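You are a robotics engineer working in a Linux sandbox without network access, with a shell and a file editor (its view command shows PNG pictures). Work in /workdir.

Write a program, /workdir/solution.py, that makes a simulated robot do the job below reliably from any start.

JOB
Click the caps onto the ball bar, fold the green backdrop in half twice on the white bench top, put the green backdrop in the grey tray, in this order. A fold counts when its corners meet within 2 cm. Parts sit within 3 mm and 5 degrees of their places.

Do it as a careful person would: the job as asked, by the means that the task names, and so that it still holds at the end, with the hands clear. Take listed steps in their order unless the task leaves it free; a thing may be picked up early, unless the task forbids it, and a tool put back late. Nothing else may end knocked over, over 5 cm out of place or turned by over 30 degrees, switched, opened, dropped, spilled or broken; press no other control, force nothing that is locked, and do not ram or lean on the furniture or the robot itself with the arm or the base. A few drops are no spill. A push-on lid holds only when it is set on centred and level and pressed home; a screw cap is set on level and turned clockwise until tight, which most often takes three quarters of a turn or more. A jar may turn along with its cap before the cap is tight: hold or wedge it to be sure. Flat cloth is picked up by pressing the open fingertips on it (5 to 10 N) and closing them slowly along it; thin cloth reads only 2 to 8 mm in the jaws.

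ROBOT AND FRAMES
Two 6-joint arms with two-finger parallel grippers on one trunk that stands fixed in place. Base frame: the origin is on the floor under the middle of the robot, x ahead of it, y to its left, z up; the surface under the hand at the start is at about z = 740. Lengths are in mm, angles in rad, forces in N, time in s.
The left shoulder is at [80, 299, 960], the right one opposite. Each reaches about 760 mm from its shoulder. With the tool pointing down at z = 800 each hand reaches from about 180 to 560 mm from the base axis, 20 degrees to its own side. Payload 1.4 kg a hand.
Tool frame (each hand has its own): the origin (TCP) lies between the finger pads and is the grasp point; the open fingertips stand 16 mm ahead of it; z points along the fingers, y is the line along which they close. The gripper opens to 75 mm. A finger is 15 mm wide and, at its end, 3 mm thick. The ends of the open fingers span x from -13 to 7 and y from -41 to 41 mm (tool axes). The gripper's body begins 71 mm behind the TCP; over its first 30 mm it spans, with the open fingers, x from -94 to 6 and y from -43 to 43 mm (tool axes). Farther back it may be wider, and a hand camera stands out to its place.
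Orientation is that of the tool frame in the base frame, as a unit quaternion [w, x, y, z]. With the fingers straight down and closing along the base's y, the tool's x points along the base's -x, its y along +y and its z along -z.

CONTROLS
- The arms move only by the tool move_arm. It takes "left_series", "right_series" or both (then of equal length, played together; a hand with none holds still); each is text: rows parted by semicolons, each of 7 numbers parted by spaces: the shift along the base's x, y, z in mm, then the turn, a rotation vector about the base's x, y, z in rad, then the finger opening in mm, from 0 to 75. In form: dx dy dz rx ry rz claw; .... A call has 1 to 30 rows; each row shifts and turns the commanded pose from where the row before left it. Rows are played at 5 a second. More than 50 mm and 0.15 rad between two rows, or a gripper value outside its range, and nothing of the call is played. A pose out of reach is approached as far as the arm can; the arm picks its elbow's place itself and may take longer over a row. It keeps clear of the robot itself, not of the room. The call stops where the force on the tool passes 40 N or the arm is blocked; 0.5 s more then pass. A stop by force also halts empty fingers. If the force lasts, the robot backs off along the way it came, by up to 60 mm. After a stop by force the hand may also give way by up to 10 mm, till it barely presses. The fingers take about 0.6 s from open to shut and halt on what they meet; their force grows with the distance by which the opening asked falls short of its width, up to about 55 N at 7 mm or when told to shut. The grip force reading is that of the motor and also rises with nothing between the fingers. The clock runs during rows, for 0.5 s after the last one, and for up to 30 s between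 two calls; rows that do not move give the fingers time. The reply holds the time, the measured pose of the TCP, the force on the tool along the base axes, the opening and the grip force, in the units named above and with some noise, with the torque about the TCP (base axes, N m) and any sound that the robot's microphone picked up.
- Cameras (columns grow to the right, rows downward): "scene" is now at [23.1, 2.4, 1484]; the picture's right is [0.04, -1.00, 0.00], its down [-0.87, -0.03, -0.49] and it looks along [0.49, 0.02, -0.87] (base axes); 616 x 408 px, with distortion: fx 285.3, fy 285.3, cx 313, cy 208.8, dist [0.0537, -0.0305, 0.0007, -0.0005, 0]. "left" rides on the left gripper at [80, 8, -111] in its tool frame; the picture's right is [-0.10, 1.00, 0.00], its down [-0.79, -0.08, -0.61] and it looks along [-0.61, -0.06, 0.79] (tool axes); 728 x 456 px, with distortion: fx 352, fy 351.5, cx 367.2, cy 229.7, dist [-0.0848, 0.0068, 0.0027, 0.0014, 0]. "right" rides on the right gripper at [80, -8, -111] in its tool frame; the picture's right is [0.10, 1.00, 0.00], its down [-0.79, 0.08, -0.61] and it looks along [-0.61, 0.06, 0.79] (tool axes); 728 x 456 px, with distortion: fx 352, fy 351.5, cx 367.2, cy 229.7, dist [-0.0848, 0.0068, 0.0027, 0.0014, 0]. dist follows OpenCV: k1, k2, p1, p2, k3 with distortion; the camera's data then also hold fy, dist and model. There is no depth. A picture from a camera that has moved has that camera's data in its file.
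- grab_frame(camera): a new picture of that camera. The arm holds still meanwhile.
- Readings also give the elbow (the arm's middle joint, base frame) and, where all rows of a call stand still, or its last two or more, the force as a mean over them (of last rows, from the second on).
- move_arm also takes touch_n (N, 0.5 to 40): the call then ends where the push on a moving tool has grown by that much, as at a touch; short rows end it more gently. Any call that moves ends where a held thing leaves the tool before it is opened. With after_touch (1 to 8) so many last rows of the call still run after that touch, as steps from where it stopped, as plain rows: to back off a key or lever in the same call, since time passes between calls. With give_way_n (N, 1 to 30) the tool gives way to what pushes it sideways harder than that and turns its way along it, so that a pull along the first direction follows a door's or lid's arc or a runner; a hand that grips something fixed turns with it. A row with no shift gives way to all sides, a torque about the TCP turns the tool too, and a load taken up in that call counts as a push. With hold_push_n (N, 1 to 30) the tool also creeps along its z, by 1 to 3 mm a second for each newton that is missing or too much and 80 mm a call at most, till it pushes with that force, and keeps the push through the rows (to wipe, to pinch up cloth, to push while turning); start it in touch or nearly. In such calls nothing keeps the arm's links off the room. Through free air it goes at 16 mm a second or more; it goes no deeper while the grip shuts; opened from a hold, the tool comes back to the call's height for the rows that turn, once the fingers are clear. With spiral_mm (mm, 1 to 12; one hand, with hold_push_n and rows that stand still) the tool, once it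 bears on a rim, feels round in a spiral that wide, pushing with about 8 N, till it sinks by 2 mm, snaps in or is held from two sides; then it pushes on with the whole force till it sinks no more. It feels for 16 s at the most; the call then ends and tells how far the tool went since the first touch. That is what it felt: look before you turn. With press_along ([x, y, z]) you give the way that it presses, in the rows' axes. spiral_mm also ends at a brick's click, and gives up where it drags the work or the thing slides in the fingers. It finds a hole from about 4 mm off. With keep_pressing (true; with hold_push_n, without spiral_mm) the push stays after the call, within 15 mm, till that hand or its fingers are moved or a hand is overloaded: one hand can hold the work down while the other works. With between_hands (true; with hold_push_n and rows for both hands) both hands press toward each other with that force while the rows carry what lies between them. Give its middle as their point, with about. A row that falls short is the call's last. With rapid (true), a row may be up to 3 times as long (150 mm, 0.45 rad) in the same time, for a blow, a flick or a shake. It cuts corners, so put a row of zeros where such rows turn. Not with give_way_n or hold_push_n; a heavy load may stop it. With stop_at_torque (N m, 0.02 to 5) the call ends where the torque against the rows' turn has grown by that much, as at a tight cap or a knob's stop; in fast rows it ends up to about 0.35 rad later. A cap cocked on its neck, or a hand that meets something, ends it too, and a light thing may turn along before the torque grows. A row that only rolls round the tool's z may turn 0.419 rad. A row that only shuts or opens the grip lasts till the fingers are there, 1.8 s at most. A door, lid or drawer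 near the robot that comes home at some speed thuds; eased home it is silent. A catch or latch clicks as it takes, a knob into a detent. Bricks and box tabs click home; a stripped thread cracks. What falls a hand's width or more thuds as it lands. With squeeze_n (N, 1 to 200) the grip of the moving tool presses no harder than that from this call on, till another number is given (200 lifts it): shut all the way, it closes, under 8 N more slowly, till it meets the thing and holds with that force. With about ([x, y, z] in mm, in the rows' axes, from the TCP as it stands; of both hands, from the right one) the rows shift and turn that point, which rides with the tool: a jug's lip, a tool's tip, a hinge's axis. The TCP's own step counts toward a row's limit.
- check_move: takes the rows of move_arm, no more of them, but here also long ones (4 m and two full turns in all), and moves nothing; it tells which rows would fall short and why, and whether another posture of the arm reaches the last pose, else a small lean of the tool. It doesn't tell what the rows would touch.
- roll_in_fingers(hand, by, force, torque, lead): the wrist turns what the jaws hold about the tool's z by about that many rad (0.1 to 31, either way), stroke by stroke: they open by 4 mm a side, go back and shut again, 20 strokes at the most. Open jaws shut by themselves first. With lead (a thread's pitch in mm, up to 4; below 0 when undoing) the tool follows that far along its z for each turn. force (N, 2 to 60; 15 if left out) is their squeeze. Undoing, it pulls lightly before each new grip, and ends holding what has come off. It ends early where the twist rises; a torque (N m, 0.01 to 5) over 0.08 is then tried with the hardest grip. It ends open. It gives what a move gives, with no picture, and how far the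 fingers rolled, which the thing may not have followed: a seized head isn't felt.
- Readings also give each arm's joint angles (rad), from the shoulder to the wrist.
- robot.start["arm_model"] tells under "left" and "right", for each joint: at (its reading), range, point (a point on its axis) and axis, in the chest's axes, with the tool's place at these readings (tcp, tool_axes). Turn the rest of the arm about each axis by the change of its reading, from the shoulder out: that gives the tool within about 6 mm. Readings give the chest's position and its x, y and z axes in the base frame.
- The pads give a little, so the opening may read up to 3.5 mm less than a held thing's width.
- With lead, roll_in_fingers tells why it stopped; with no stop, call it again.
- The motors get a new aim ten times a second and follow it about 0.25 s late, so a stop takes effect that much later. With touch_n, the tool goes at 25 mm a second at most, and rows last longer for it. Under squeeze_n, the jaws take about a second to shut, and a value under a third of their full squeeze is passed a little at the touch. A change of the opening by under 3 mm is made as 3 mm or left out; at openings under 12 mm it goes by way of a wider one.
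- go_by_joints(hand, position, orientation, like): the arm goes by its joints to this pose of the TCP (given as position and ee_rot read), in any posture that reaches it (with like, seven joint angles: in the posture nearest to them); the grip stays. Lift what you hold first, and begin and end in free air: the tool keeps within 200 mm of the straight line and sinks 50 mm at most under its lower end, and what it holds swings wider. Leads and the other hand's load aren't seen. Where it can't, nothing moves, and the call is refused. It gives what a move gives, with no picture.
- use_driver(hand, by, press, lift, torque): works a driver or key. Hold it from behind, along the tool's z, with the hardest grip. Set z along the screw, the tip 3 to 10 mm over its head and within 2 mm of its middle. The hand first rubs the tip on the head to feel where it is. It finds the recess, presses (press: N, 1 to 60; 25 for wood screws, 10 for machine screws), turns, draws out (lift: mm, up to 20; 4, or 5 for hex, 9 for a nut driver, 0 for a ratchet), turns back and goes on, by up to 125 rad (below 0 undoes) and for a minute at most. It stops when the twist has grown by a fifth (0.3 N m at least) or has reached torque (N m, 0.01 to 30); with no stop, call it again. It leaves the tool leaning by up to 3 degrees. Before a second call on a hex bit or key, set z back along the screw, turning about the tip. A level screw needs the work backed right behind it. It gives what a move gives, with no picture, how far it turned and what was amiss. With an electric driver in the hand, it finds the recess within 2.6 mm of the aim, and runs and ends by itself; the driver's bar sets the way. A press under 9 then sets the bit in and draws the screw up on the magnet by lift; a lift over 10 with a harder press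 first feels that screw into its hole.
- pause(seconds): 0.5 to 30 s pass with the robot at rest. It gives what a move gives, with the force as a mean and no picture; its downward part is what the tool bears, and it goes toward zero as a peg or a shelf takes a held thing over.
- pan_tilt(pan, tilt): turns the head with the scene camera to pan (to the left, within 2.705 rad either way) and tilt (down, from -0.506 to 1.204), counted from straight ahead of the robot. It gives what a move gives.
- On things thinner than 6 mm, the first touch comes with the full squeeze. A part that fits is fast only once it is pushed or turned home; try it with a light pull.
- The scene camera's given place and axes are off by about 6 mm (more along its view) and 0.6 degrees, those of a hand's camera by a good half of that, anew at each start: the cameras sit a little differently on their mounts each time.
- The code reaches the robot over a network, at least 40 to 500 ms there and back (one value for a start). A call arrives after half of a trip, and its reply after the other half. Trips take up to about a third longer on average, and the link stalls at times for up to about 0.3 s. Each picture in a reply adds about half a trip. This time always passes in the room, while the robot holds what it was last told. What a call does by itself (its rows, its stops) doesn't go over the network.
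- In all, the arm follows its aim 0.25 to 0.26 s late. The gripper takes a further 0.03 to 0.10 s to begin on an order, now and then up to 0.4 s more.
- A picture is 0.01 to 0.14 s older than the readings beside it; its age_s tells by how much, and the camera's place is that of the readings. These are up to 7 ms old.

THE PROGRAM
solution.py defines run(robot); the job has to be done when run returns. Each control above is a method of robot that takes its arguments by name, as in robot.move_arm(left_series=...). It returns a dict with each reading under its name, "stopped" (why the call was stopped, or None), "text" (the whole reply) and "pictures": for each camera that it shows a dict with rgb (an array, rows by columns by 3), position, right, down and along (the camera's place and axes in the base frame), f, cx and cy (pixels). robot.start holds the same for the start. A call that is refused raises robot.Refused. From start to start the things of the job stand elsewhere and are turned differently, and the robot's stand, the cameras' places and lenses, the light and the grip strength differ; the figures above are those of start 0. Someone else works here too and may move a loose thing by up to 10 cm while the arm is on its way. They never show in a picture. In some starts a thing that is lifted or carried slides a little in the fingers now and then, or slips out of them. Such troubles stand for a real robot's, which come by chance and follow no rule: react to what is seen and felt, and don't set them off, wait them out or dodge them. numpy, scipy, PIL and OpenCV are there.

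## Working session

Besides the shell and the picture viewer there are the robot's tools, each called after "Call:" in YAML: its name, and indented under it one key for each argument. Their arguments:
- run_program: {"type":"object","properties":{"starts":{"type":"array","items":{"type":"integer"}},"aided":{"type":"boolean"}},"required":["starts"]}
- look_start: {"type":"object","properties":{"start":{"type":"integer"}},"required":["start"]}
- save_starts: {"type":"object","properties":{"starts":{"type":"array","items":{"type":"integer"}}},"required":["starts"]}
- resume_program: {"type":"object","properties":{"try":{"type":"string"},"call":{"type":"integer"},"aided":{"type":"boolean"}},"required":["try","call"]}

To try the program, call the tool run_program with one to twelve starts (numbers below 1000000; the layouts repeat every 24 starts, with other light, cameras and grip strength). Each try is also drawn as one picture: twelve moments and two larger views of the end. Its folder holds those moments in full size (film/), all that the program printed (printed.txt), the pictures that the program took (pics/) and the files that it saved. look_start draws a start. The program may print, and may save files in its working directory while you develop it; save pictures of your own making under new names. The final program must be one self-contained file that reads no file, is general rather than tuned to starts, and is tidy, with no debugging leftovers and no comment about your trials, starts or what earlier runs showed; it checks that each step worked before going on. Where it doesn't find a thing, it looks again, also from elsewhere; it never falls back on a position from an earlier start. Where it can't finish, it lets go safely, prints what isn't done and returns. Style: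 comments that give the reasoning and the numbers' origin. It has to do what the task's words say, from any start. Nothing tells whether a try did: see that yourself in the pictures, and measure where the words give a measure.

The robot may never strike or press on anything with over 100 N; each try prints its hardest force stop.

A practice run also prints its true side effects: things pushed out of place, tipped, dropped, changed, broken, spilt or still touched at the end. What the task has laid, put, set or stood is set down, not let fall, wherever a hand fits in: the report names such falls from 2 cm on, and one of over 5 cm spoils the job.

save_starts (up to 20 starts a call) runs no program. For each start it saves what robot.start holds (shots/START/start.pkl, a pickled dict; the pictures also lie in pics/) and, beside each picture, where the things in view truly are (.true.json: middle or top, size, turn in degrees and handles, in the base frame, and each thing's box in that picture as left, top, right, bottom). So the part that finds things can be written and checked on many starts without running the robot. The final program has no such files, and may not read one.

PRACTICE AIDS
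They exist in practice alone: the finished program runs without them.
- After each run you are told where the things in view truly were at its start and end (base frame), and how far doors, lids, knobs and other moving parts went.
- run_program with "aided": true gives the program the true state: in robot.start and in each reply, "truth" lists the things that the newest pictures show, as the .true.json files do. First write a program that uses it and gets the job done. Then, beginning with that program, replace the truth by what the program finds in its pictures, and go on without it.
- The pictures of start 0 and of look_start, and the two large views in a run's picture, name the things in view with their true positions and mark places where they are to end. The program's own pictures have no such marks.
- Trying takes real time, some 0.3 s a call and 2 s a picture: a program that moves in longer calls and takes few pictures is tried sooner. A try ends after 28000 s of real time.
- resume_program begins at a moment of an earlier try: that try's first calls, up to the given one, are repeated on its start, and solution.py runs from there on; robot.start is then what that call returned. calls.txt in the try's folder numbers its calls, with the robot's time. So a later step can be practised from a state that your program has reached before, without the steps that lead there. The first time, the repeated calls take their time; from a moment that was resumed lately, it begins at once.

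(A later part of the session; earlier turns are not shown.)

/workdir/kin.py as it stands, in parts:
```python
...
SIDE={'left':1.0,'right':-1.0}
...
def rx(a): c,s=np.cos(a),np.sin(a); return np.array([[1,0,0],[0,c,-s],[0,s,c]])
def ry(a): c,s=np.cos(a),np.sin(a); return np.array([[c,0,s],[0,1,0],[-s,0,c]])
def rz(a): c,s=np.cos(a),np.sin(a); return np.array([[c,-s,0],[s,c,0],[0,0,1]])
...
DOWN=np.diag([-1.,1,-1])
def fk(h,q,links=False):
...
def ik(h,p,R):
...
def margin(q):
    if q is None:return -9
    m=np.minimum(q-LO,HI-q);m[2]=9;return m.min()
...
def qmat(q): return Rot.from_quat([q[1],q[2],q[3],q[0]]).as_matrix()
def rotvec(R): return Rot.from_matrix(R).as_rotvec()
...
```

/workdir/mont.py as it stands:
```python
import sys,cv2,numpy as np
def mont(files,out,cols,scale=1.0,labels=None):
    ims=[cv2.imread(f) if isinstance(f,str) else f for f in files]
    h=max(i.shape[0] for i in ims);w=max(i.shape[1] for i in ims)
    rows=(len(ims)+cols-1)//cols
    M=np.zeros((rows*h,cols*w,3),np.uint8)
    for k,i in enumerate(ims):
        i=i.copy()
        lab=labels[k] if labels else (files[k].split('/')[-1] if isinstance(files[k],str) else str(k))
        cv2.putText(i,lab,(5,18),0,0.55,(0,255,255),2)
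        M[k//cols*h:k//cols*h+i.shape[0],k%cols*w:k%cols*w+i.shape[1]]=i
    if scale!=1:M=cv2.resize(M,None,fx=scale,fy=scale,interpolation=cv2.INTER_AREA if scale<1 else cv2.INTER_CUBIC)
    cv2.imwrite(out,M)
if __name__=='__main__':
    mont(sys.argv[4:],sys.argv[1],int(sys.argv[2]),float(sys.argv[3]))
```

```bash
cd /workdir; cat > dev.py <<'E'
import pickle,numpy as np
from kin import *
class Rig:
    def __init__(s,robot):
        s.r=robot;s.last=robot.start;s.log=[];s.pics=[]
        s.cmd={h:s.pose(h) for h in SIDE};s.grip={h:min(75,s.last[h+'_grip_width']) for h in SIDE}
    def pose(s,h): return np.array(s.last[h+'_position']),qmat(s.last[h+'_ee_rot'])
    def q(s,h): return ik(h,*s.pose(h))
    def rows(s,h,way,grip=None,step=45,turn=0.14):
        out=[];p,R=s.cmd[h];g=s.grip[h] if grip is None else grip
        for p2,R2 in way:
            d=np.array(p2,float)-p;w=rotvec(R2@R.T)
            n=max(1,int(np.ceil(max(np.linalg.norm(d)/step,np.linalg.norm(w)/turn))))
            out+=[list(d/n)+list(w/n)+[g]]*n;p,R=np.array(p2,float),R2
        s.cmd[h]=(p,R);s.grip[h]=g
        return out
    def play(s,rows,**kw):
        n=max(len(v) for v in rows.values())
        for h in rows: rows[h]=rows[h]+[[0]*6+[rows[h][-1][6]]]*(n-len(rows[h]))
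        for i in range(0,n,30):
            s.last=s.r.move_arm(**{h+'_series':';'.join(' '.join('%.5f'%x for x in r) for r in v[i:i+30]) for h,v in rows.items()},**kw)
            s.log.append((dict(s.cmd),{k:v for k,v in s.last.items() if k not in('pictures','text')}))
            if s.last['stopped']:
                print('STOP',s.last['stopped'])
                for h in rows:s.cmd[h]=s.pose(h)
                break
        return s.last
    def line(s,h,p,R=None,grip=None,step=45,hold=0,**kw):
        R=s.cmd[h][1] if R is None else R
        return s.play({h:s.rows(h,[(p,R)]*(1+hold),grip,step)},**kw)
    def joints(s,h,q,grip=None,hold=1):
        q0=ik(h,*s.cmd[h]);n=int(np.abs(q-q0).max()/0.08)+1
        return s.play({h:s.rows(h,[fk(h,q0+(q-q0)*min(k,n)/n) for k in range(1,n+1+hold)],grip)})
    def pic(s,c,tag=''):
        r=s.r.grab_frame(camera=c);p=r['pictures'][c]
        d=dict(p);d.update(cam=c,tag=tag,truth=r.get('truth'),read={k:v for k,v in s.last.items() if k not in('pictures','text','truth')},cmd=dict(s.cmd))
        s.pics.append(d);return d
    def save(s): pickle.dump(dict(log=s.log,pics=s.pics,start=s.r.start),open('data.pkl','wb'))
def ori(yaw=0,tilt=0,side=0):
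    return rz(np.radians(yaw))@ry(-np.radians(tilt))@rx(np.radians(side))@DOWN
def find(truth,n): return [t for t in truth if t['name']==n]
E
cat > solution.py <<'E'
import sys
sys.path.insert(0,'/workdir')
from dev import *
def run(robot):
    g=Rig(robot);tr=robot.start['truth']
    bar=np.array(find(tr,'ball bar')[0]['centre'])
    g.joints('right',ik('right',np.array([250,-420,1000.]),ori(-30)))
    rng=np.random.default_rng(1)
    n=0
    while n<26:
        R=ori(rng.uniform(-100,100),rng.uniform(-45,35),rng.uniform(-30,30))
        along=R@[-0.61,-0.06,0.79]
        aim=bar+[rng.uniform(-40,40),rng.uniform(-90,10),0]
        d=R@np.array([-0.61,-0.06,0.79])-0.25*R@np.array([-0.79,-0.08,-0.61]);d/=np.linalg.norm(d)
        cam=aim-d*rng.uniform(260,400);p=cam-R@[80,8,-111]
        q=ik('left',p,R)
        if margin(q)<0.15 or p[2]<880 or cam[2]<900 or q[3]>2.5:continue
        _,_,L=fk('left',q,True)
        if max(L[3][1],cam[1],p[1])>bar[1]+130 or L[3][0]<200 or cam[0]<160:continue
        q0=ik('left',*g.cmd['left'])
        way=[fk('left',q0+(q-q0)*k/10) for k in range(11)]
        if min(w[0][2] for w in way)<860 or max(max(w[0][1],(w[0]+w[1]@[80,8,-111])[1]) for w in way)>bar[1]+160:continue
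        g.joints('left',q,grip=0 if n%2 else 75,hold=3)
        print(n,q,(g.q('left')-q)*57.3,g.pose('left')[0]-p,g.last['left_wrist_force'])
        g.pic('left');n+=1
    g.save()
E
```

```text
(no output)
```

Call:
run_program:
  starts: [0,1,3]
  aided: true

```text
start 0: the program ran to its end; ended at 115 s after 57 calls; force stops 0; side effects: none; picture: runs/005_start0/film.png
truly, at the start (base frame, mm): sphere cap middle [653.0, 451.0, 759.0], turned -31.0 degrees; sphere cap middle [361.0, 394.0, 759.0], turned 169.0 degrees; sphere cap middle [281.0, 362.0, 759.0], turned -144.0 degrees; sphere cap middle [476.0, 379.0, 759.0], turned 149.0 degrees; green backdrop middle [440.0, 44.0, 741.0], its own corners [[278.0, 225.0, 741.0], [296.0, -154.0, 741.0], [604.0, -137.0, 741.0], [582.0, 241.0, 742.0]], 98% lying open; white bench top top [498.0, -295.0, 740.0], turned -90.0 degrees; tray top [412.0, -342.0, 744.0], turned -90.0 degrees; ball bar middle [383.0, 290.0, 771.0], turned -90.0 degrees; grey tray middle [412.0, -342.0, 752.0], turned -90.0 degrees
truly, at the end (base frame, mm): sphere cap middle [653.0, 451.0, 759.0], turned -31.0 degrees; sphere cap middle [361.0, 394.0, 759.0], turned 169.0 degrees; sphere cap middle [281.0, 362.0, 759.0], turned -144.0 degrees; sphere cap middle [476.0, 379.0, 759.0], turned 149.0 degrees; green backdrop middle [440.0, 44.0, 741.0], its own corners [[278.0, 225.0, 741.0], [296.0, -154.0, 741.0], [604.0, -137.0, 741.0], [582.0, 241.0, 742.0]], 98% lying open; white bench top top [498.0, -295.0, 740.0], turned -90.0 degrees; tray top [412.0, -342.0, 744.0], turned -90.0 degrees; ball bar middle [383.0, 290.0, 771.0], turned -90.0 degrees; hexagon post middle [351.0, -546.0, 776.0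], turned -90.0 degrees; hexagon post middle [409.0, -546.0, 776.0], turned -90.0 degrees; hexagon post middle [351.0, -604.0, 776.0], turned -90.0 degrees; grey tray middle [412.0, -342.0, 752.0], turned -90.0 degrees; hexagon post middle [409.0, -604.0, 776.0], turned -90.0 degrees; hexagon post middle [467.0, -546.0, 776.0], turned -90.0 degrees; post holder middle [438.0, -575.0, 747.0], turned -90.0 degrees; hexagon post middle [467.0, -604.0, 776.0], turned -90.0 degrees
 [-0.55  1.04  0.   -0.9   1.4  -1.2   0.86] [-1.66 -1.65 -0.08] [5.4, 2.1, 1.0]
7 [ 0.11 -0.11  0.    1.95  1.05  1.39  1.78] [-0.66  0.99  0.    1.23 -1.28 -1.07 -0.82] [ 0.42  0.46 -9.12] [1.2, 2.1, -3.5]
8 [ 0.47 -0.16  0.    1.87  1.33  1.73  0.9 ] [-0.56  1.08  0.    1.01 -0.99 -1.17  0.61] [ 0.57 -2.01 -8.15] [1.0, 0.6, -3.2]
9 [-0.03  0.15  0.    1.92  0.95  1.25  0.88] [ 0.3  -0.91  0.   -0.35  1.43  1.3   0.34] [-3.5   1.52  4.19] [-2.5, -1.1, 1.2]
10 [0.3  0.27 0.   1.75 1.23 1.81 1.59] [-0.57 -1.16  0.    1.17 -1.39 -1.12 -1.04] [-0.06 -0.24  0.96] [-6.6, 2.6, -2.7]
11 [-0.05  0.19  0.    2.    0.9   1.18 -0.32] [ 0.24  1.64  0.   -1.16  1.57  1.18  0.74] [-2.22  1.53 -3.12] [6.1, 0.0, 1.5]
12 [ 0.21  0.15  0.    1.69  1.28  1.63 -0.57] [-0.63  1.22  0.    1.01 -1.11 -1.32  0.57] [ -0.44  -1.   -10.77] [-0.3, 0.8, -4.3]
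13 [ 0.59 -0.16  0.    1.96  1.26  1.88 -0.22] [-0.4   1.13  0.   -1.18  0.97 -1.07 -0.57] [ 0.4  -1.56  0.46] [4.8, -2.5, 3.0]
14 [ 0.2   0.57  0.    1.42  1.31  1.58 -0.93] [ 0.21 -0.9   0.    0.95 -1.15  1.15  0.91] [0.91 1.5  1.59] [-7.5, 1.6, -1.9]
15 [ 0.25  0.59  0.    1.37  1.36  1.57 -0.8 ] [-0.35 -1.08  0.    0.62 -0.92  0.95 -0.76] [3.23 4.65 3.57] [-8.0, 2.9, -2.1]
16 [ 0.04  0.22  0.    1.77  1.05  1.44 -0.04] [ 0.44  1.79  0.   -1.3   1.6   1.24 -0.65] [-1.21  1.78 -3.62] [7.1, -1.1, 1.4]
17 [-0.27 -0.18  0.    1.88  1.36  1.31  0.86] [ 0.23  0.98  0.   -0.98 -1.06  0.96 -1.04] [ 7.05  4.19 -0.77] [4.9, 0.0, 1.9]
18 [ 0.67  0.2   0.    2.26  0.64  2.27 -0.91] [-0.36 -0.96  0.   -0.98  1.68 -1.13  0.87] [-0.28 -0.86  4.76] [1.2, 0.2, 2.8]
19 [0.03 0.36 0.   1.48 1.38 1.4  0.66] [ 0.23 -1.1   0.    0.67 -0.68  1.15 -0.58] [-0.74  2.33  1.53] [-7.8, -0.9, -2.8]
20 [ 0.21 -0.18  0.    2.3   0.71  1.76  0.11] [-0.62  0.88  0.   -1.05  1.72 -1.33  0.48] [-2.61 -1.04  0.03] [6.1, -0.3, 1.5]
21 [-0.04  0.28  0.    1.72  1.09  1.5   0.72] [ 0.21 -1.27  0.    1.35 -1.18  0.98 -0.67] [-1.59  1.96  0.14] [-7.3, -0.8, -2.8]
22 [-0.   -0.36  0.    2.11  1.18  1.33  1.41] [-0.44  1.01  0.   -1.27 -0.77  0.91 -0.78] [8.62 4.27 2.09] [4.1, 1.9, 3.2]
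23 [ 0.23  0.09  0.    2.05  0.79  1.78 -0.81] [-0.35 -1.04  0.    1.24  1.28 -0.96  0.88] [-11.67   1.42  -2.06] [-5.6, 2.8, -1.2]
24 [ 0.57 -0.11  0.    1.92  1.26  1.73  1.57] [-0.29  0.72  0.    1.12 -1.04  0.89 -0.32] [ 1.83  3.57 -8.26] [0.7, 0.7, -4.0]
25 [ 0.3   0.3   0.    1.57  1.35  1.75 -0.96] [ 0.46 -1.14  0.    1.11 -1.03 -0.16  0.85] [-1.73 -2.9   0.66] [-6.2, 1.4, -3.0]

start 1: the program ran to its end; ended at 138 s after 57 calls; force stops 0; side effects: none; picture: runs/005_start1/film.png
truly, at the start (base frame, mm): sphere cap middle [388.0, 440.0, 759.0], turned -104.0 degrees; sphere cap middle [473.0, 442.0, 759.0], turned -176.0 degrees; sphere cap middle [641.0, 232.0, 759.0], turned 90.0 degrees; sphere cap middle [644.0, 425.0, 759.0], turned -149.0 degrees; green backdrop middle [479.0, 13.0, 741.0], its own corners [[302.0, 180.0, 741.0], [352.0, -196.0, 741.0], [657.0, -154.0, 741.0], [604.0, 221.0, 742.0]], 99% lying open; white bench top top [548.0, -295.0, 740.0], turned -90.0 degrees; tray top [464.0, -370.0, 744.0], turned -88.0 degrees; ball bar middle [433.0, 290.0, 771.0], turned -90.0 degrees; grey tray middle [464.0, -370.0, 752.0], turned -88.0 degrees
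truly, at the end (base frame, mm): sphere cap middle [388.0, 440.0, 759.0], turned -104.0 degrees; sphere cap middle [473.0, 442.0, 759.0], turned -176.0 degrees; sphere cap middle [641.0, 232.0, 759.0], turned 90.0 degrees; sphere cap middle [644.0, 425.0, 759.0], turned -149.0 degrees; green backdrop middle [479.0, 13.0, 741.0], its own corners [[302.0, 180.0, 741.0], [352.0, -196.0, 741.0], [657.0, -154.0, 741.0], [604.0, 221.0, 742.0]], 99% lying open; white bench top top [548.0, -295.0, 740.0], turned -90.0 degrees; tray top [464.0, -370.0, 744.0], turned -88.0 degrees; ball bar middle [433.0, 290.0, 771.0], turned -90.0 degrees; hexagon post middle [401.0, -546.0, 776.0], turned -90.0 degrees; hexagon post middle [401.0, -604.0, 776.0], turned -90.0 degrees; hexagon post middle [459.0, -546.0, 776.0], turned -90.0 degrees; grey tray middle [464.0, -370.0, 752.0], turned -88.0 degrees; hexagon post middle [459.0, -604.0, 776.0], turned -90.0 degrees; hexagon post middle [517.0, -546.0, 776.0], turned -90.0 degrees; post holder middle [488.0, -575.0, 747.0], turned -90.0 degrees; hexagon post middle [517.0, -604.0, 776.0], turned -90.0 degrees
0.79  1.14  0.56] [ 0.24 -1.03  0.   -0.68  0.73  1.21  0.7 ] [1.85 1.61 6.34] [0.6, -0.7, 3.6]
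7 [-0.06  0.12  0.    2.04  0.68  1.34 -0.04] [-0.66  1.25  0.   -0.71  0.9  -1.05  0.62] [-0.96  0.15 -2.88] [6.6, 2.1, 1.1]
8 [0.09 0.08 0.   1.77 1.05 1.39 1.76] [-0.44  1.33  0.    1.58 -1.25 -0.86 -0.54] [ -1.08   0.46 -14.12] [0.0, 1.6, -5.1]
9 [0.39 0.01 0.   1.71 1.31 1.72 0.82] [-0.59  1.11  0.    1.69 -1.35 -1.12  0.6 ] [ -0.23  -0.81 -12.05] [1.0, 0.7, -4.3]
10 [-0.03  0.34  0.    1.69  0.99  1.25  0.88] [ 0.09 -1.28  0.    1.75  0.54  1.19 -0.88] [-10.5    2.62  -2.01] [-7.1, -1.9, -1.1]
11 [0.26 0.45 0.   1.51 1.28 1.81 1.55] [-0.74 -1.34  0.    1.25 -0.92 -1.2  -0.85] [-1.46  1.46  2.76] [-9.1, 3.5, -2.4]
12 [-0.05  0.37  0.    1.76  0.95  1.18 -0.31] [ 0.27  1.72  0.   -0.77  0.95  1.02  0.45] [-2.12  0.93 -6.62] [7.4, 0.2, 0.4]
13 [ 0.23 -0.21  0.    2.42  0.54  1.71  1.68] [-0.44  0.8   0.   -0.82  1.36 -0.79 -0.45] [-1.89  0.3  -1.27] [6.0, 0.2, 1.4]
14 [ 0.18  0.34  0.    1.45  1.32  1.63 -0.6 ] [ 0.26 -1.18  0.    1.3  -1.07  0.97  0.26] [-0.94  1.3   1.33] [-8.6, 0.7, -4.2]
15 [ 0.49 -0.01  0.    1.82  1.22  1.87 -0.32] [-0.78  0.82  0.   -0.77  0.97 -1.25 -0.92] [-0.4   1.04 -1.04] [5.5, -1.8, 3.5]
16 [ 0.34 -0.24  0.    2.07  0.98  1.8   0.94] [ 0.11  1.19  0.   -1.1   1.06  0.79 -0.86] [ 0.75  2.11 -0.22] [4.9, -2.7, 3.2]
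17 [ 0.03  0.41  0.    1.52  1.11  1.44 -0.05] [ 0.22 -1.14  0.    1.28 -0.87  1.28  0.65] [-1.81  1.88  0.88] [-8.2, -0.6, -3.5]
18 [-0.22 -0.    0.    1.71  1.33  1.32  0.91] [ 0.51  1.12  0.   -0.83 -1.07  1.2  -0.62] [ 7.15  2.69 -2.97] [5.8, 0.2, 3.5]
19 [ 0.57  0.31  0.    2.11  0.59  2.26 -1.03] [-0.71 -0.89  0.   -0.83  0.73 -1.08  0.57] [2.42 0.44 4.86] [1.2, 0.5, 2.6]
20 [0.17 0.01 0.   2.13 0.68 1.74 0.07] [ 0.41  1.52  0.   -0.95 -1.09  1.16 -0.96] [ 8.49  0.46 -1.57] [4.7, -2.8, -0.2]
21 [-0.03  0.47  0.    1.46  1.16  1.5   0.72] [ 0.35 -1.18  0.    0.99 -0.99  1.13 -0.64] [-0.39  1.36  2.04] [-7.3, -2.0, -2.4]
22 [-0.   -0.16  0.    1.97  1.12  1.33  1.42] [-0.85  0.92  0.   -0.93  1.16  1.22 -1.04] [ 0.42  7.37 -1.91] [2.8, 2.0, 1.9]
23 [ 0.2   0.27  0.    1.84  0.82  1.77 -0.84] [-0.76 -0.84  0.    0.91  1.42 -1.08  0.64] [-10.37   3.32  -1.06] [-7.6, 3.6, -1.1]
24 [0.48 0.05 0.   1.76 1.24 1.72 1.48] [-0.69  1.46  0.    1.   -0.94  0.84 -0.98] [  2.33   5.77 -11.96] [1.2, 1.3, -4.9]
25 [0.5  0.26 0.   1.49 1.36 1.83 1.84] [-0.86 -1.29  0.    1.53 -1.24 -1.2  -1.1 ] [-1.22  2.44  0.72] [-6.2, 4.7, -5.7]

start 3: the program ran to its end; ended at 123 s after 55 calls; force stops 0; side effects: none; picture: runs/005_start3/film.png
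truly, at the start (base frame, mm): sphere cap middle [516.0, 562.0, 759.0], turned -4.0 degrees; sphere cap middle [274.0, 516.0, 759.0], turned 90.0 degrees; sphere cap middle [376.0, 471.0, 759.0], turned 172.0 degrees; sphere cap middle [659.0, 474.0, 759.0], turned 48.0 degrees; green backdrop middle [440.0, 135.0, 741.0], its own corners [[278.0, 316.0, 741.0], [296.0, -63.0, 741.0], [604.0, -47.0, 741.0], [582.0, 331.0, 742.0]], 98% lying open; white bench top top [548.0, -195.0, 740.0], turned -90.0 degrees; tray top [536.0, -239.0, 744.0], turned -91.0 degrees; ball bar middle [433.0, 390.0, 771.0], turned -90.0 degrees; grey tray middle [536.0, -239.0, 752.0], turned -91.0 degrees
truly, at the end (base frame, mm): sphere cap middle [516.0, 562.0, 759.0], turned -4.0 degrees; sphere cap middle [274.0, 516.0, 759.0], turned 90.0 degrees; sphere cap middle [376.0, 471.0, 759.0], turned 172.0 degrees; sphere cap middle [659.0, 474.0, 759.0], turned 48.0 degrees; green backdrop middle [440.0, 135.0, 741.0], its own corners [[278.0, 316.0, 741.0], [296.0, -63.0, 741.0], [604.0, -47.0, 741.0], [582.0, 331.0, 742.0]], 98% lying open; white bench top top [548.0, -195.0, 740.0], turned -90.0 degrees; tray top [536.0, -239.0, 744.0], turned -91.0 degrees; ball bar middle [433.0, 390.0, 771.0], turned -90.0 degrees; hexagon post middle [401.0, -446.0, 776.0], turned -90.0 degrees; hexagon post middle [401.0, -504.0, 776.0], turned -90.0 degrees; hexagon post middle [459.0, -446.0, 776.0], turned -90.0 degrees; hexagon post middle [459.0, -504.0, 776.0], turned -90.0 degrees; hexagon post middle [517.0, -446.0, 776.0], turned -90.0 degrees; post holder middle [488.0, -475.0, 747.0], turned -90.0 degrees; hexagon post middle [517.0, -504.0, 776.0], turned -90.0 degrees;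 short cage bar middle [426.0, -612.0, 748.0], turned -90.0 degrees
54 -1.45  0.48] [-2.14 -2.04  6.48] [1.2, -0.2, 2.5]
7 [-0.44  0.36  0.    1.8   0.97  1.12  0.24] [ 0.1  -1.34  0.    1.45 -1.44  1.45  0.68] [-1.85  2.11 -0.96] [-6.6, -4.3, -0.3]
8 [-0.37  0.22  0.    1.91  0.78  1.26 -0.35] [-0.2   1.55  0.   -0.78  1.45 -1.05  0.51] [-2.56 -3.35 -4.38] [6.3, 2.6, 0.5]
9 [-0.23  0.12  0.    1.71  1.13  1.32  1.44] [-0.19  1.21  0.    1.43 -1.42 -0.83 -0.88] [ -0.08  -1.04 -11.92] [1.1, 1.9, -4.4]
10 [ 0.03 -0.08  0.    1.8   1.26  1.67  0.46] [-0.28  0.8   0.   -0.39 -1.37 -0.98  0.81] [ 8.17 -2.41 -1.45] [6.2, 1.0, 2.3]
11 [-0.3   0.42  0.    1.57  1.12  1.23  0.6 ] [ 0.48 -1.17  0.    1.15  1.27  1.43 -0.64] [-10.6   -1.88   0.89] [-7.2, -2.3, -1.6]
12 [-0.    0.38  0.    1.61  1.19  1.83  1.27] [ 0.04  1.23  0.   -0.96 -1.06 -0.82 -0.67] [ 7.94 -2.54 -3.54] [6.3, 0.7, 0.9]
13 [ 0.48  0.27  0.    1.54  1.38  2.12 -1.18] [-0.1   1.19  0.    1.43 -1.56 -1.27  1.08] [ -0.81  -2.32 -15.33] [-0.1, 1.4, -4.0]
14 [-0.31  0.46  0.    1.63  1.11  1.18 -0.6 ] [ 0.05 -1.29  0.   -1.1   1.49  1.35 -1.04] [ 0.08  4.43 10.88] [-0.3, 0.1, 2.5]
15 [-0.21 -0.21  0.    2.43  0.52  1.53  1.27] [-0.26  0.81  0.   -0.84  1.88 -1.08 -1.09] [-3.99 -2.5  -1.07] [4.8, 3.3, 0.9]
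16 [-0.1   0.32  0.    1.48  1.3   1.62 -0.88] [-0.41 -1.54  0.    1.29 -1.04 -1.33  0.73] [-1.84 -2.    1.93] [-8.0, 0.3, -3.7]
17 [ 0.13 -0.15  0.    1.96  1.12  1.81 -0.69] [-0.23  0.99  0.   -0.71  1.38 -0.94 -0.77] [-2.   -0.86 -1.84] [5.2, 0.3, 3.1]
18 [-0.1  -0.31  0.    2.12  0.93  1.64  0.53] [ 0.34  0.82  0.   -0.8   1.56  1.29 -0.99] [-3.55  2.61 -0.72] [5.3, -0.9, 3.3]
19 [-0.22  0.46  0.    1.45  1.17  1.42 -0.31] [ 0.14 -1.7   0.    1.2  -1.12  1.01  0.67] [-0.51  1.48  4.78] [-8.3, -2.6, -2.7]
20 [ 0.26  0.65  0.    1.49  1.25  2.09 -0.1 ] [-0.17 -1.72  0.   -0.15 -1.58 -1.26 -1.17] [ 7.19 -3.33  5.69] [-0.2, 0.5, 1.0]
21 [ 0.26  0.13  0.    2.36  0.29  2.18 -1.41] [-0.33  0.96  0.   -0.37  1.29 -1.11  0.64] [-3.48  0.44 -7.04] [5.5, -2.2, -2.3]
22 [-0.18  0.    0.    2.14  0.64  1.63 -0.26] [ 0.28  1.2   0.    1.46 -1.45  1.07 -1.33] [ -3.81   1.96 -11.37] [0.4, -0.6, -4.0]
23 [-0.28  0.54  0.    1.35  1.22  1.5   0.47] [ 0.34 -1.7   0.    1.66 -1.43  1.27 -1.14] [-1.69  1.76  2.64] [-8.0, -3.2, -2.6]
24 [-0.39 -0.06  0.    1.87  1.22  1.27  1.02] [ 0.04  0.74  0.   -1.06 -0.57  1.28 -1.4 ] [ 4.32  5.77 -0.51] [5.0, 1.9, 2.7]
25 [-0.09  0.24  0.    1.88  0.76  1.7  -1.13] [-0.21 -1.39  0.   -0.37  1.45 -0.96  0.88] [-3.17 -1.98  7.94] [-1.4, 0.1, 3.1]
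```

```bash
cd /workdir; ls runs
```

```text
002_start1
004_start0
005_start0
005_start1
005_start3
```

```bash
cd /workdir; ls runs/005_start0/pics/*left.png | head -13 | tail -12 | xargs python3 mont.py v/a.png 3 0.85
```

```text
(no output)
```

View /workdir/v/a.png

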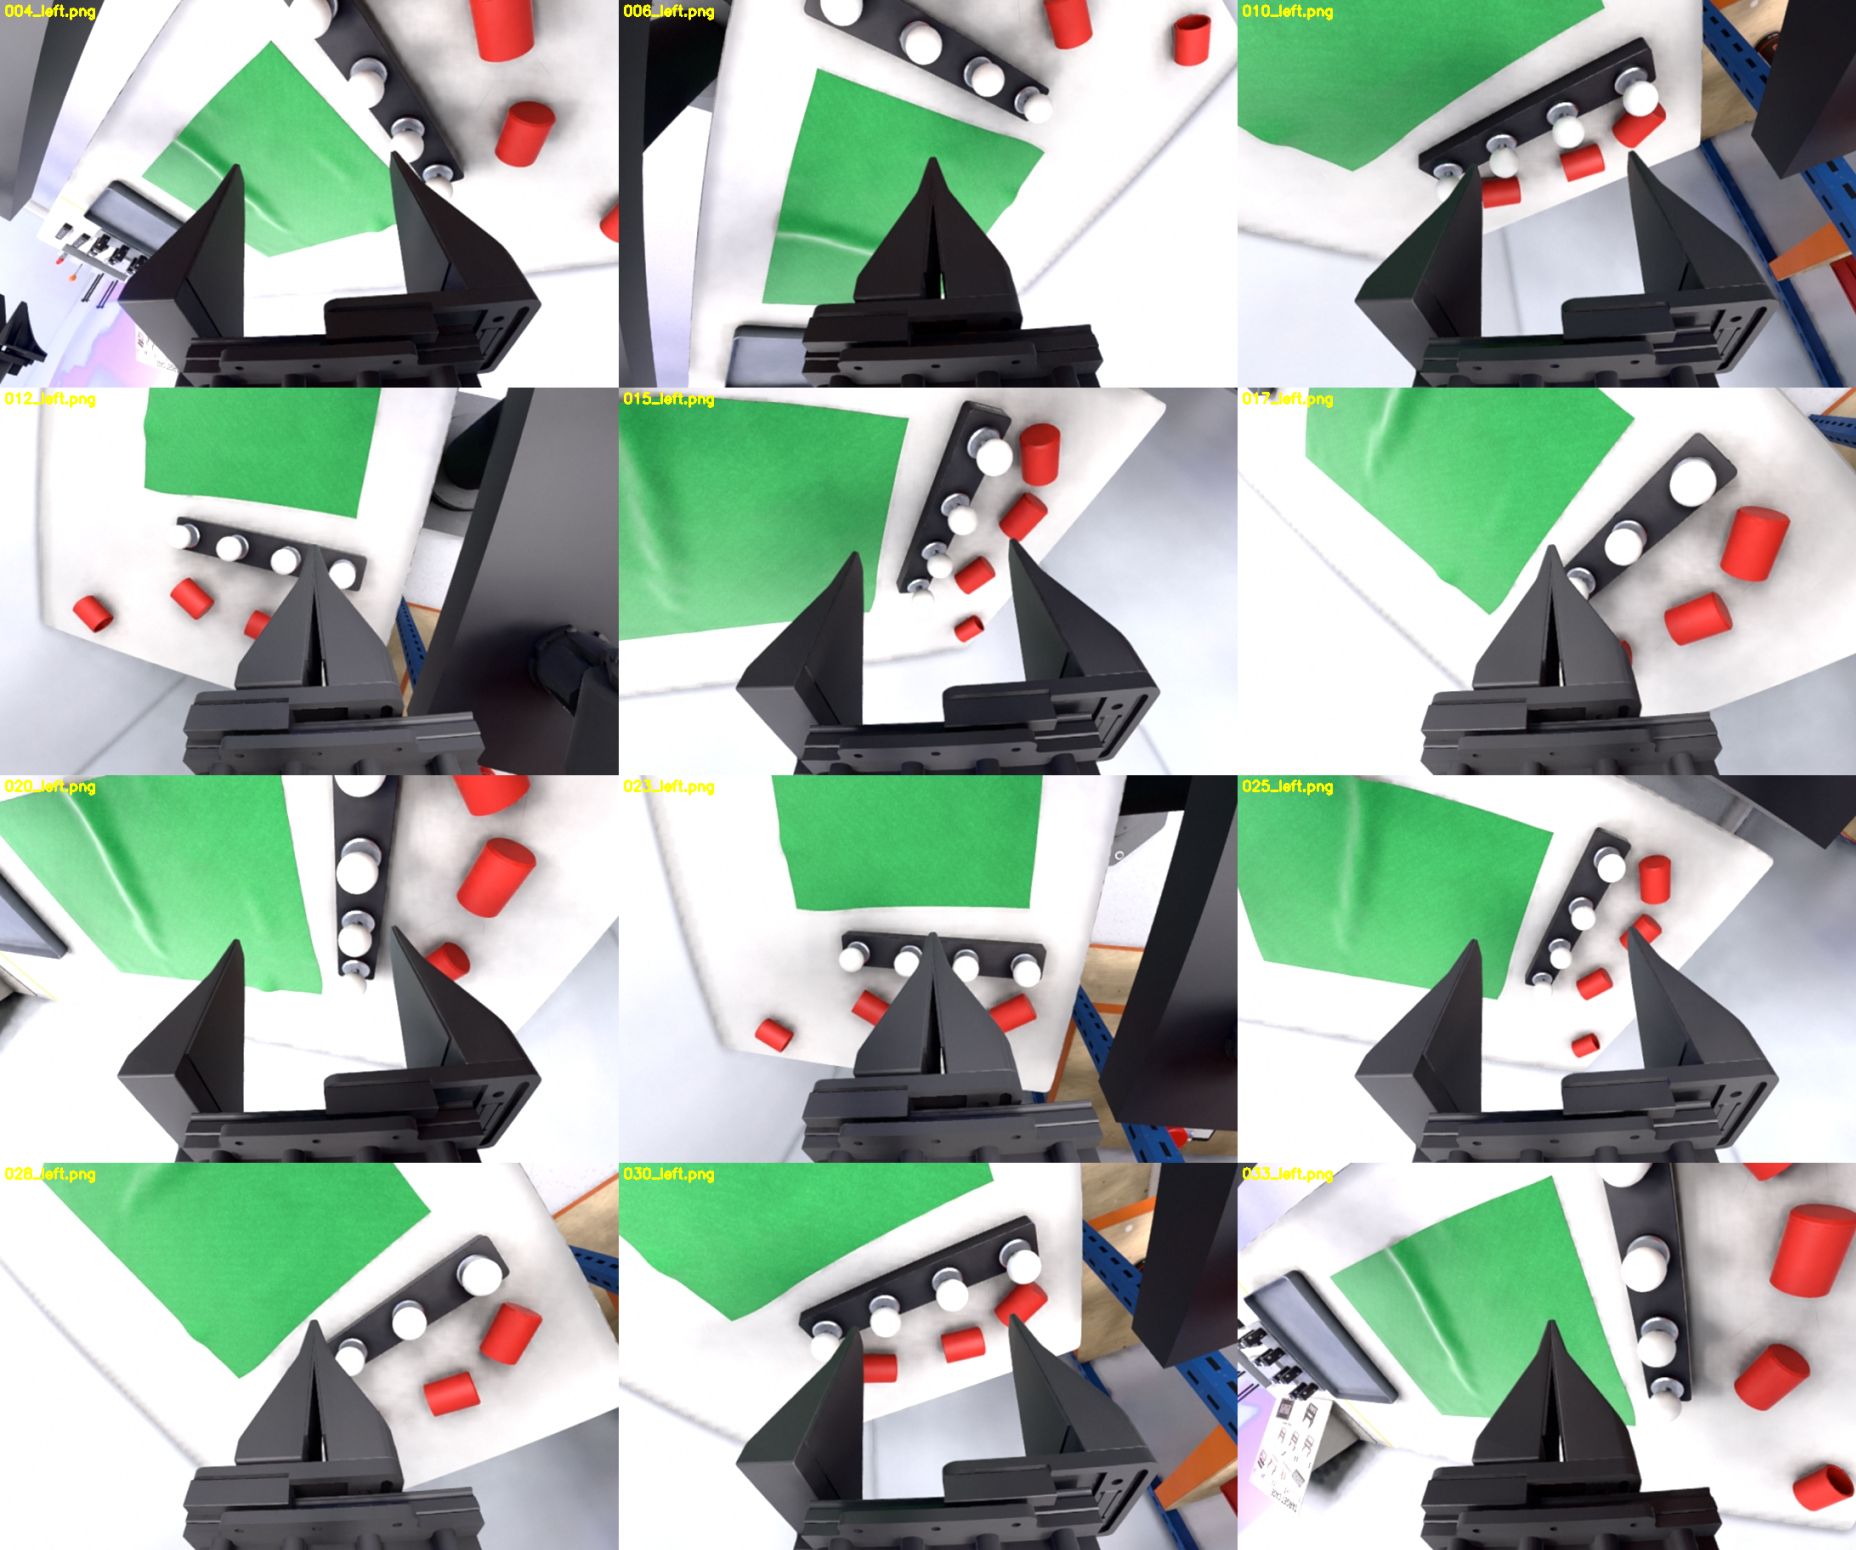

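```bash
cd /workdir; cat > vis.py <<'E'
import numpy as np,cv2
from kin import *
from scipy.optimize import least_squares
def camof(p): 
    R=np.array([p['right'],p['down'],p['along']],float).T;u,_,v=np.linalg.svd(R);return np.array(p['position'],float),u@v
def K(p): return np.array([[p['f'],0,p['cx']],[0,p.get('fy',p['f']),p['cy']],[0,0,1.]])
def norm(X,cam): Y=(np.asarray(X,float)-cam[0])@cam[1];return Y[...,:2]/np.maximum(Y[...,2:],1)
def dist(p,n):
    k1,k2,p1,p2,k3=p['dist'];x,y=n[...,0],n[...,1];r=x*x+y*y;g=1+r*(k1+r*(k2+r*k3))
    return np.stack([(x*g+2*p1*x*y+p2*(r+2*x*x))*p['f']+p['cx'],(y*g+p1*(r+2*y*y)+2*p2*x*y)*p['fy']+p['cy']],-1)
def proj(p,X,cam=None): return dist(p,norm(X,cam or camof(p)))
def undist(p,uv):
    return cv2.undistortPointsIter(np.asarray(uv,float).reshape(-1,1,2),K(p),np.array(p['dist'],float),None,None,(3,30,1e-9)).reshape(-1,2)
ANG=np.linspace(0,2*np.pi,48,endpoint=False)
def cyl(c,a,r=19,L=50):
    a=np.array(a,float);u=np.cross(a,[0.3,0.5,0.81]);u/=np.linalg.norm(u);v=np.cross(a,u)
    ring=r*(np.outer(np.cos(ANG),u)+np.outer(np.sin(ANG),v));return np.vstack([c+ring+a*L/2,c+ring-a*L/2])
def hulldist(P,m):
    h=P[cv2.convexHull(P.astype(np.float32),returnPoints=False)[:,0]]
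    e=np.roll(h,-1,0)-h;n=np.stack([e[:,1],-e[:,0]],1);n/=np.linalg.norm(n,axis=1)[:,None]+1e-12
    return (m@n.T-(h*n).sum(1)).max(1)
def redmask(rgb):
    f=rgb.astype(np.float32);return (f[...,0]-np.maximum(f[...,1],f[...,2]))/(f[...,0]+25)>0.3
def greenmask(rgb):
    f=rgb.astype(np.float32);return (f[...,1]-np.maximum(f[...,0],f[...,2]))/(f[...,1]+25)>0.12
def draw(im,p,X,cam=None,col=(255,0,255),hull=True,s=1):
    u=proj(p,X,cam)*s+(s-1)/2
    if hull:u=cv2.convexHull(u.astype(np.float32))[:,0]
    cv2.polylines(im,[np.int32(u*16)],True,col,1,cv2.LINE_AA,4)
def bgr(p,s=1): return cv2.resize(np.ascontiguousarray(p['rgb'][...,::-1]),None,fx=s,fy=s,interpolation=cv2.INTER_CUBIC)
def sphere(c,r,cam):
    d=c-cam[0];L=np.linalg.norm(d);d=d/L;return cyl(c-d*r*r/L,d,r*np.sqrt(1-r*r/L/L),0)[:48]
E
cat > t1.py <<'E'
from vis import *;from mont import mont;import pickle
D=pickle.load(open('runs/005_start0/data.pkl','rb'));tr=D['start']['truth'];ims=[]
for p in D['pics'][4:10]:
    im=bgr(p)
    for t in tr:
        if t['name']=='sphere cap':
            y=np.radians(t['yaw']);draw(im,p,cyl(np.array(t['centre']),[np.cos(y),np.sin(y),0]))
        if t['name']=='green backdrop':
            c=np.array(t['corners']);draw(im,p,np.vstack([np.linspace(c[i],c[(i+1)%4],20) for i in range(4)]),hull=False)
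        if t['name']=='ball bar':
            for dx in(-105,-35,35,105):draw(im,p,sphere(np.array(t['centre'])+[dx,0,16],15,camof(p)))
    ims.append(im)
mont(ims,'v/a.png',3,0.85)
E
python3 t1.py
```

```text
(no output)
```

View /workdir/v/a.png

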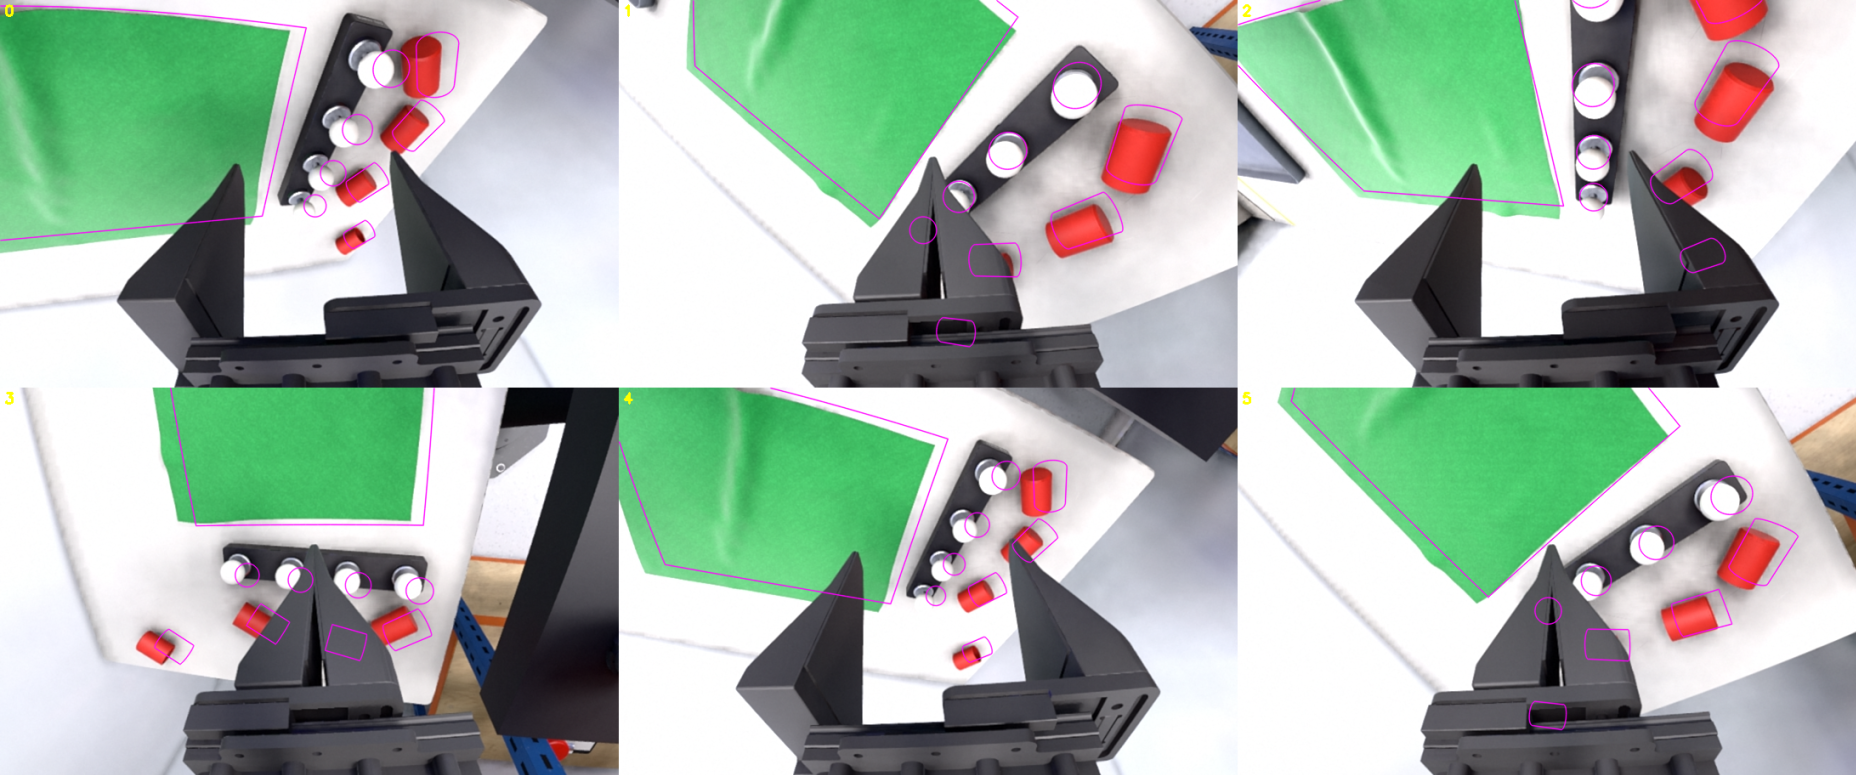

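```bash
cd /workdir; cat > t2.py <<'E'
from vis import *;import pickle
D=pickle.load(open('runs/005_start0/data.pkl','rb'))
out=[]
for k in (0,1):
    a=np.median([p['rgb'][...,::-1] for p in D['pics'][k::2]],axis=0)
    a=np.uint8(255*(a/255)**0.55)[160:456,120:660]
    a=cv2.resize(a,None,fx=3,fy=3,interpolation=cv2.INTER_CUBIC)
    for x in range(120,660,20): cv2.line(a,((x-120)*3+1,0),((x-120)*3+1,8),(0,0,255));cv2.putText(a,str(x),((x-120)*3-10,22),0,0.4,(0,0,255))
    for y in range(160,456,20): cv2.line(a,(0,(y-160)*3+1),(8,(y-160)*3+1),(0,0,255));cv2.putText(a,str(y),(10,(y-160)*3+5),0,0.4,(0,0,255))
    out.append(a)
cv2.imwrite('v/a.png',np.vstack(out))
E
python3 t2.py
```

```text
(no output)
```

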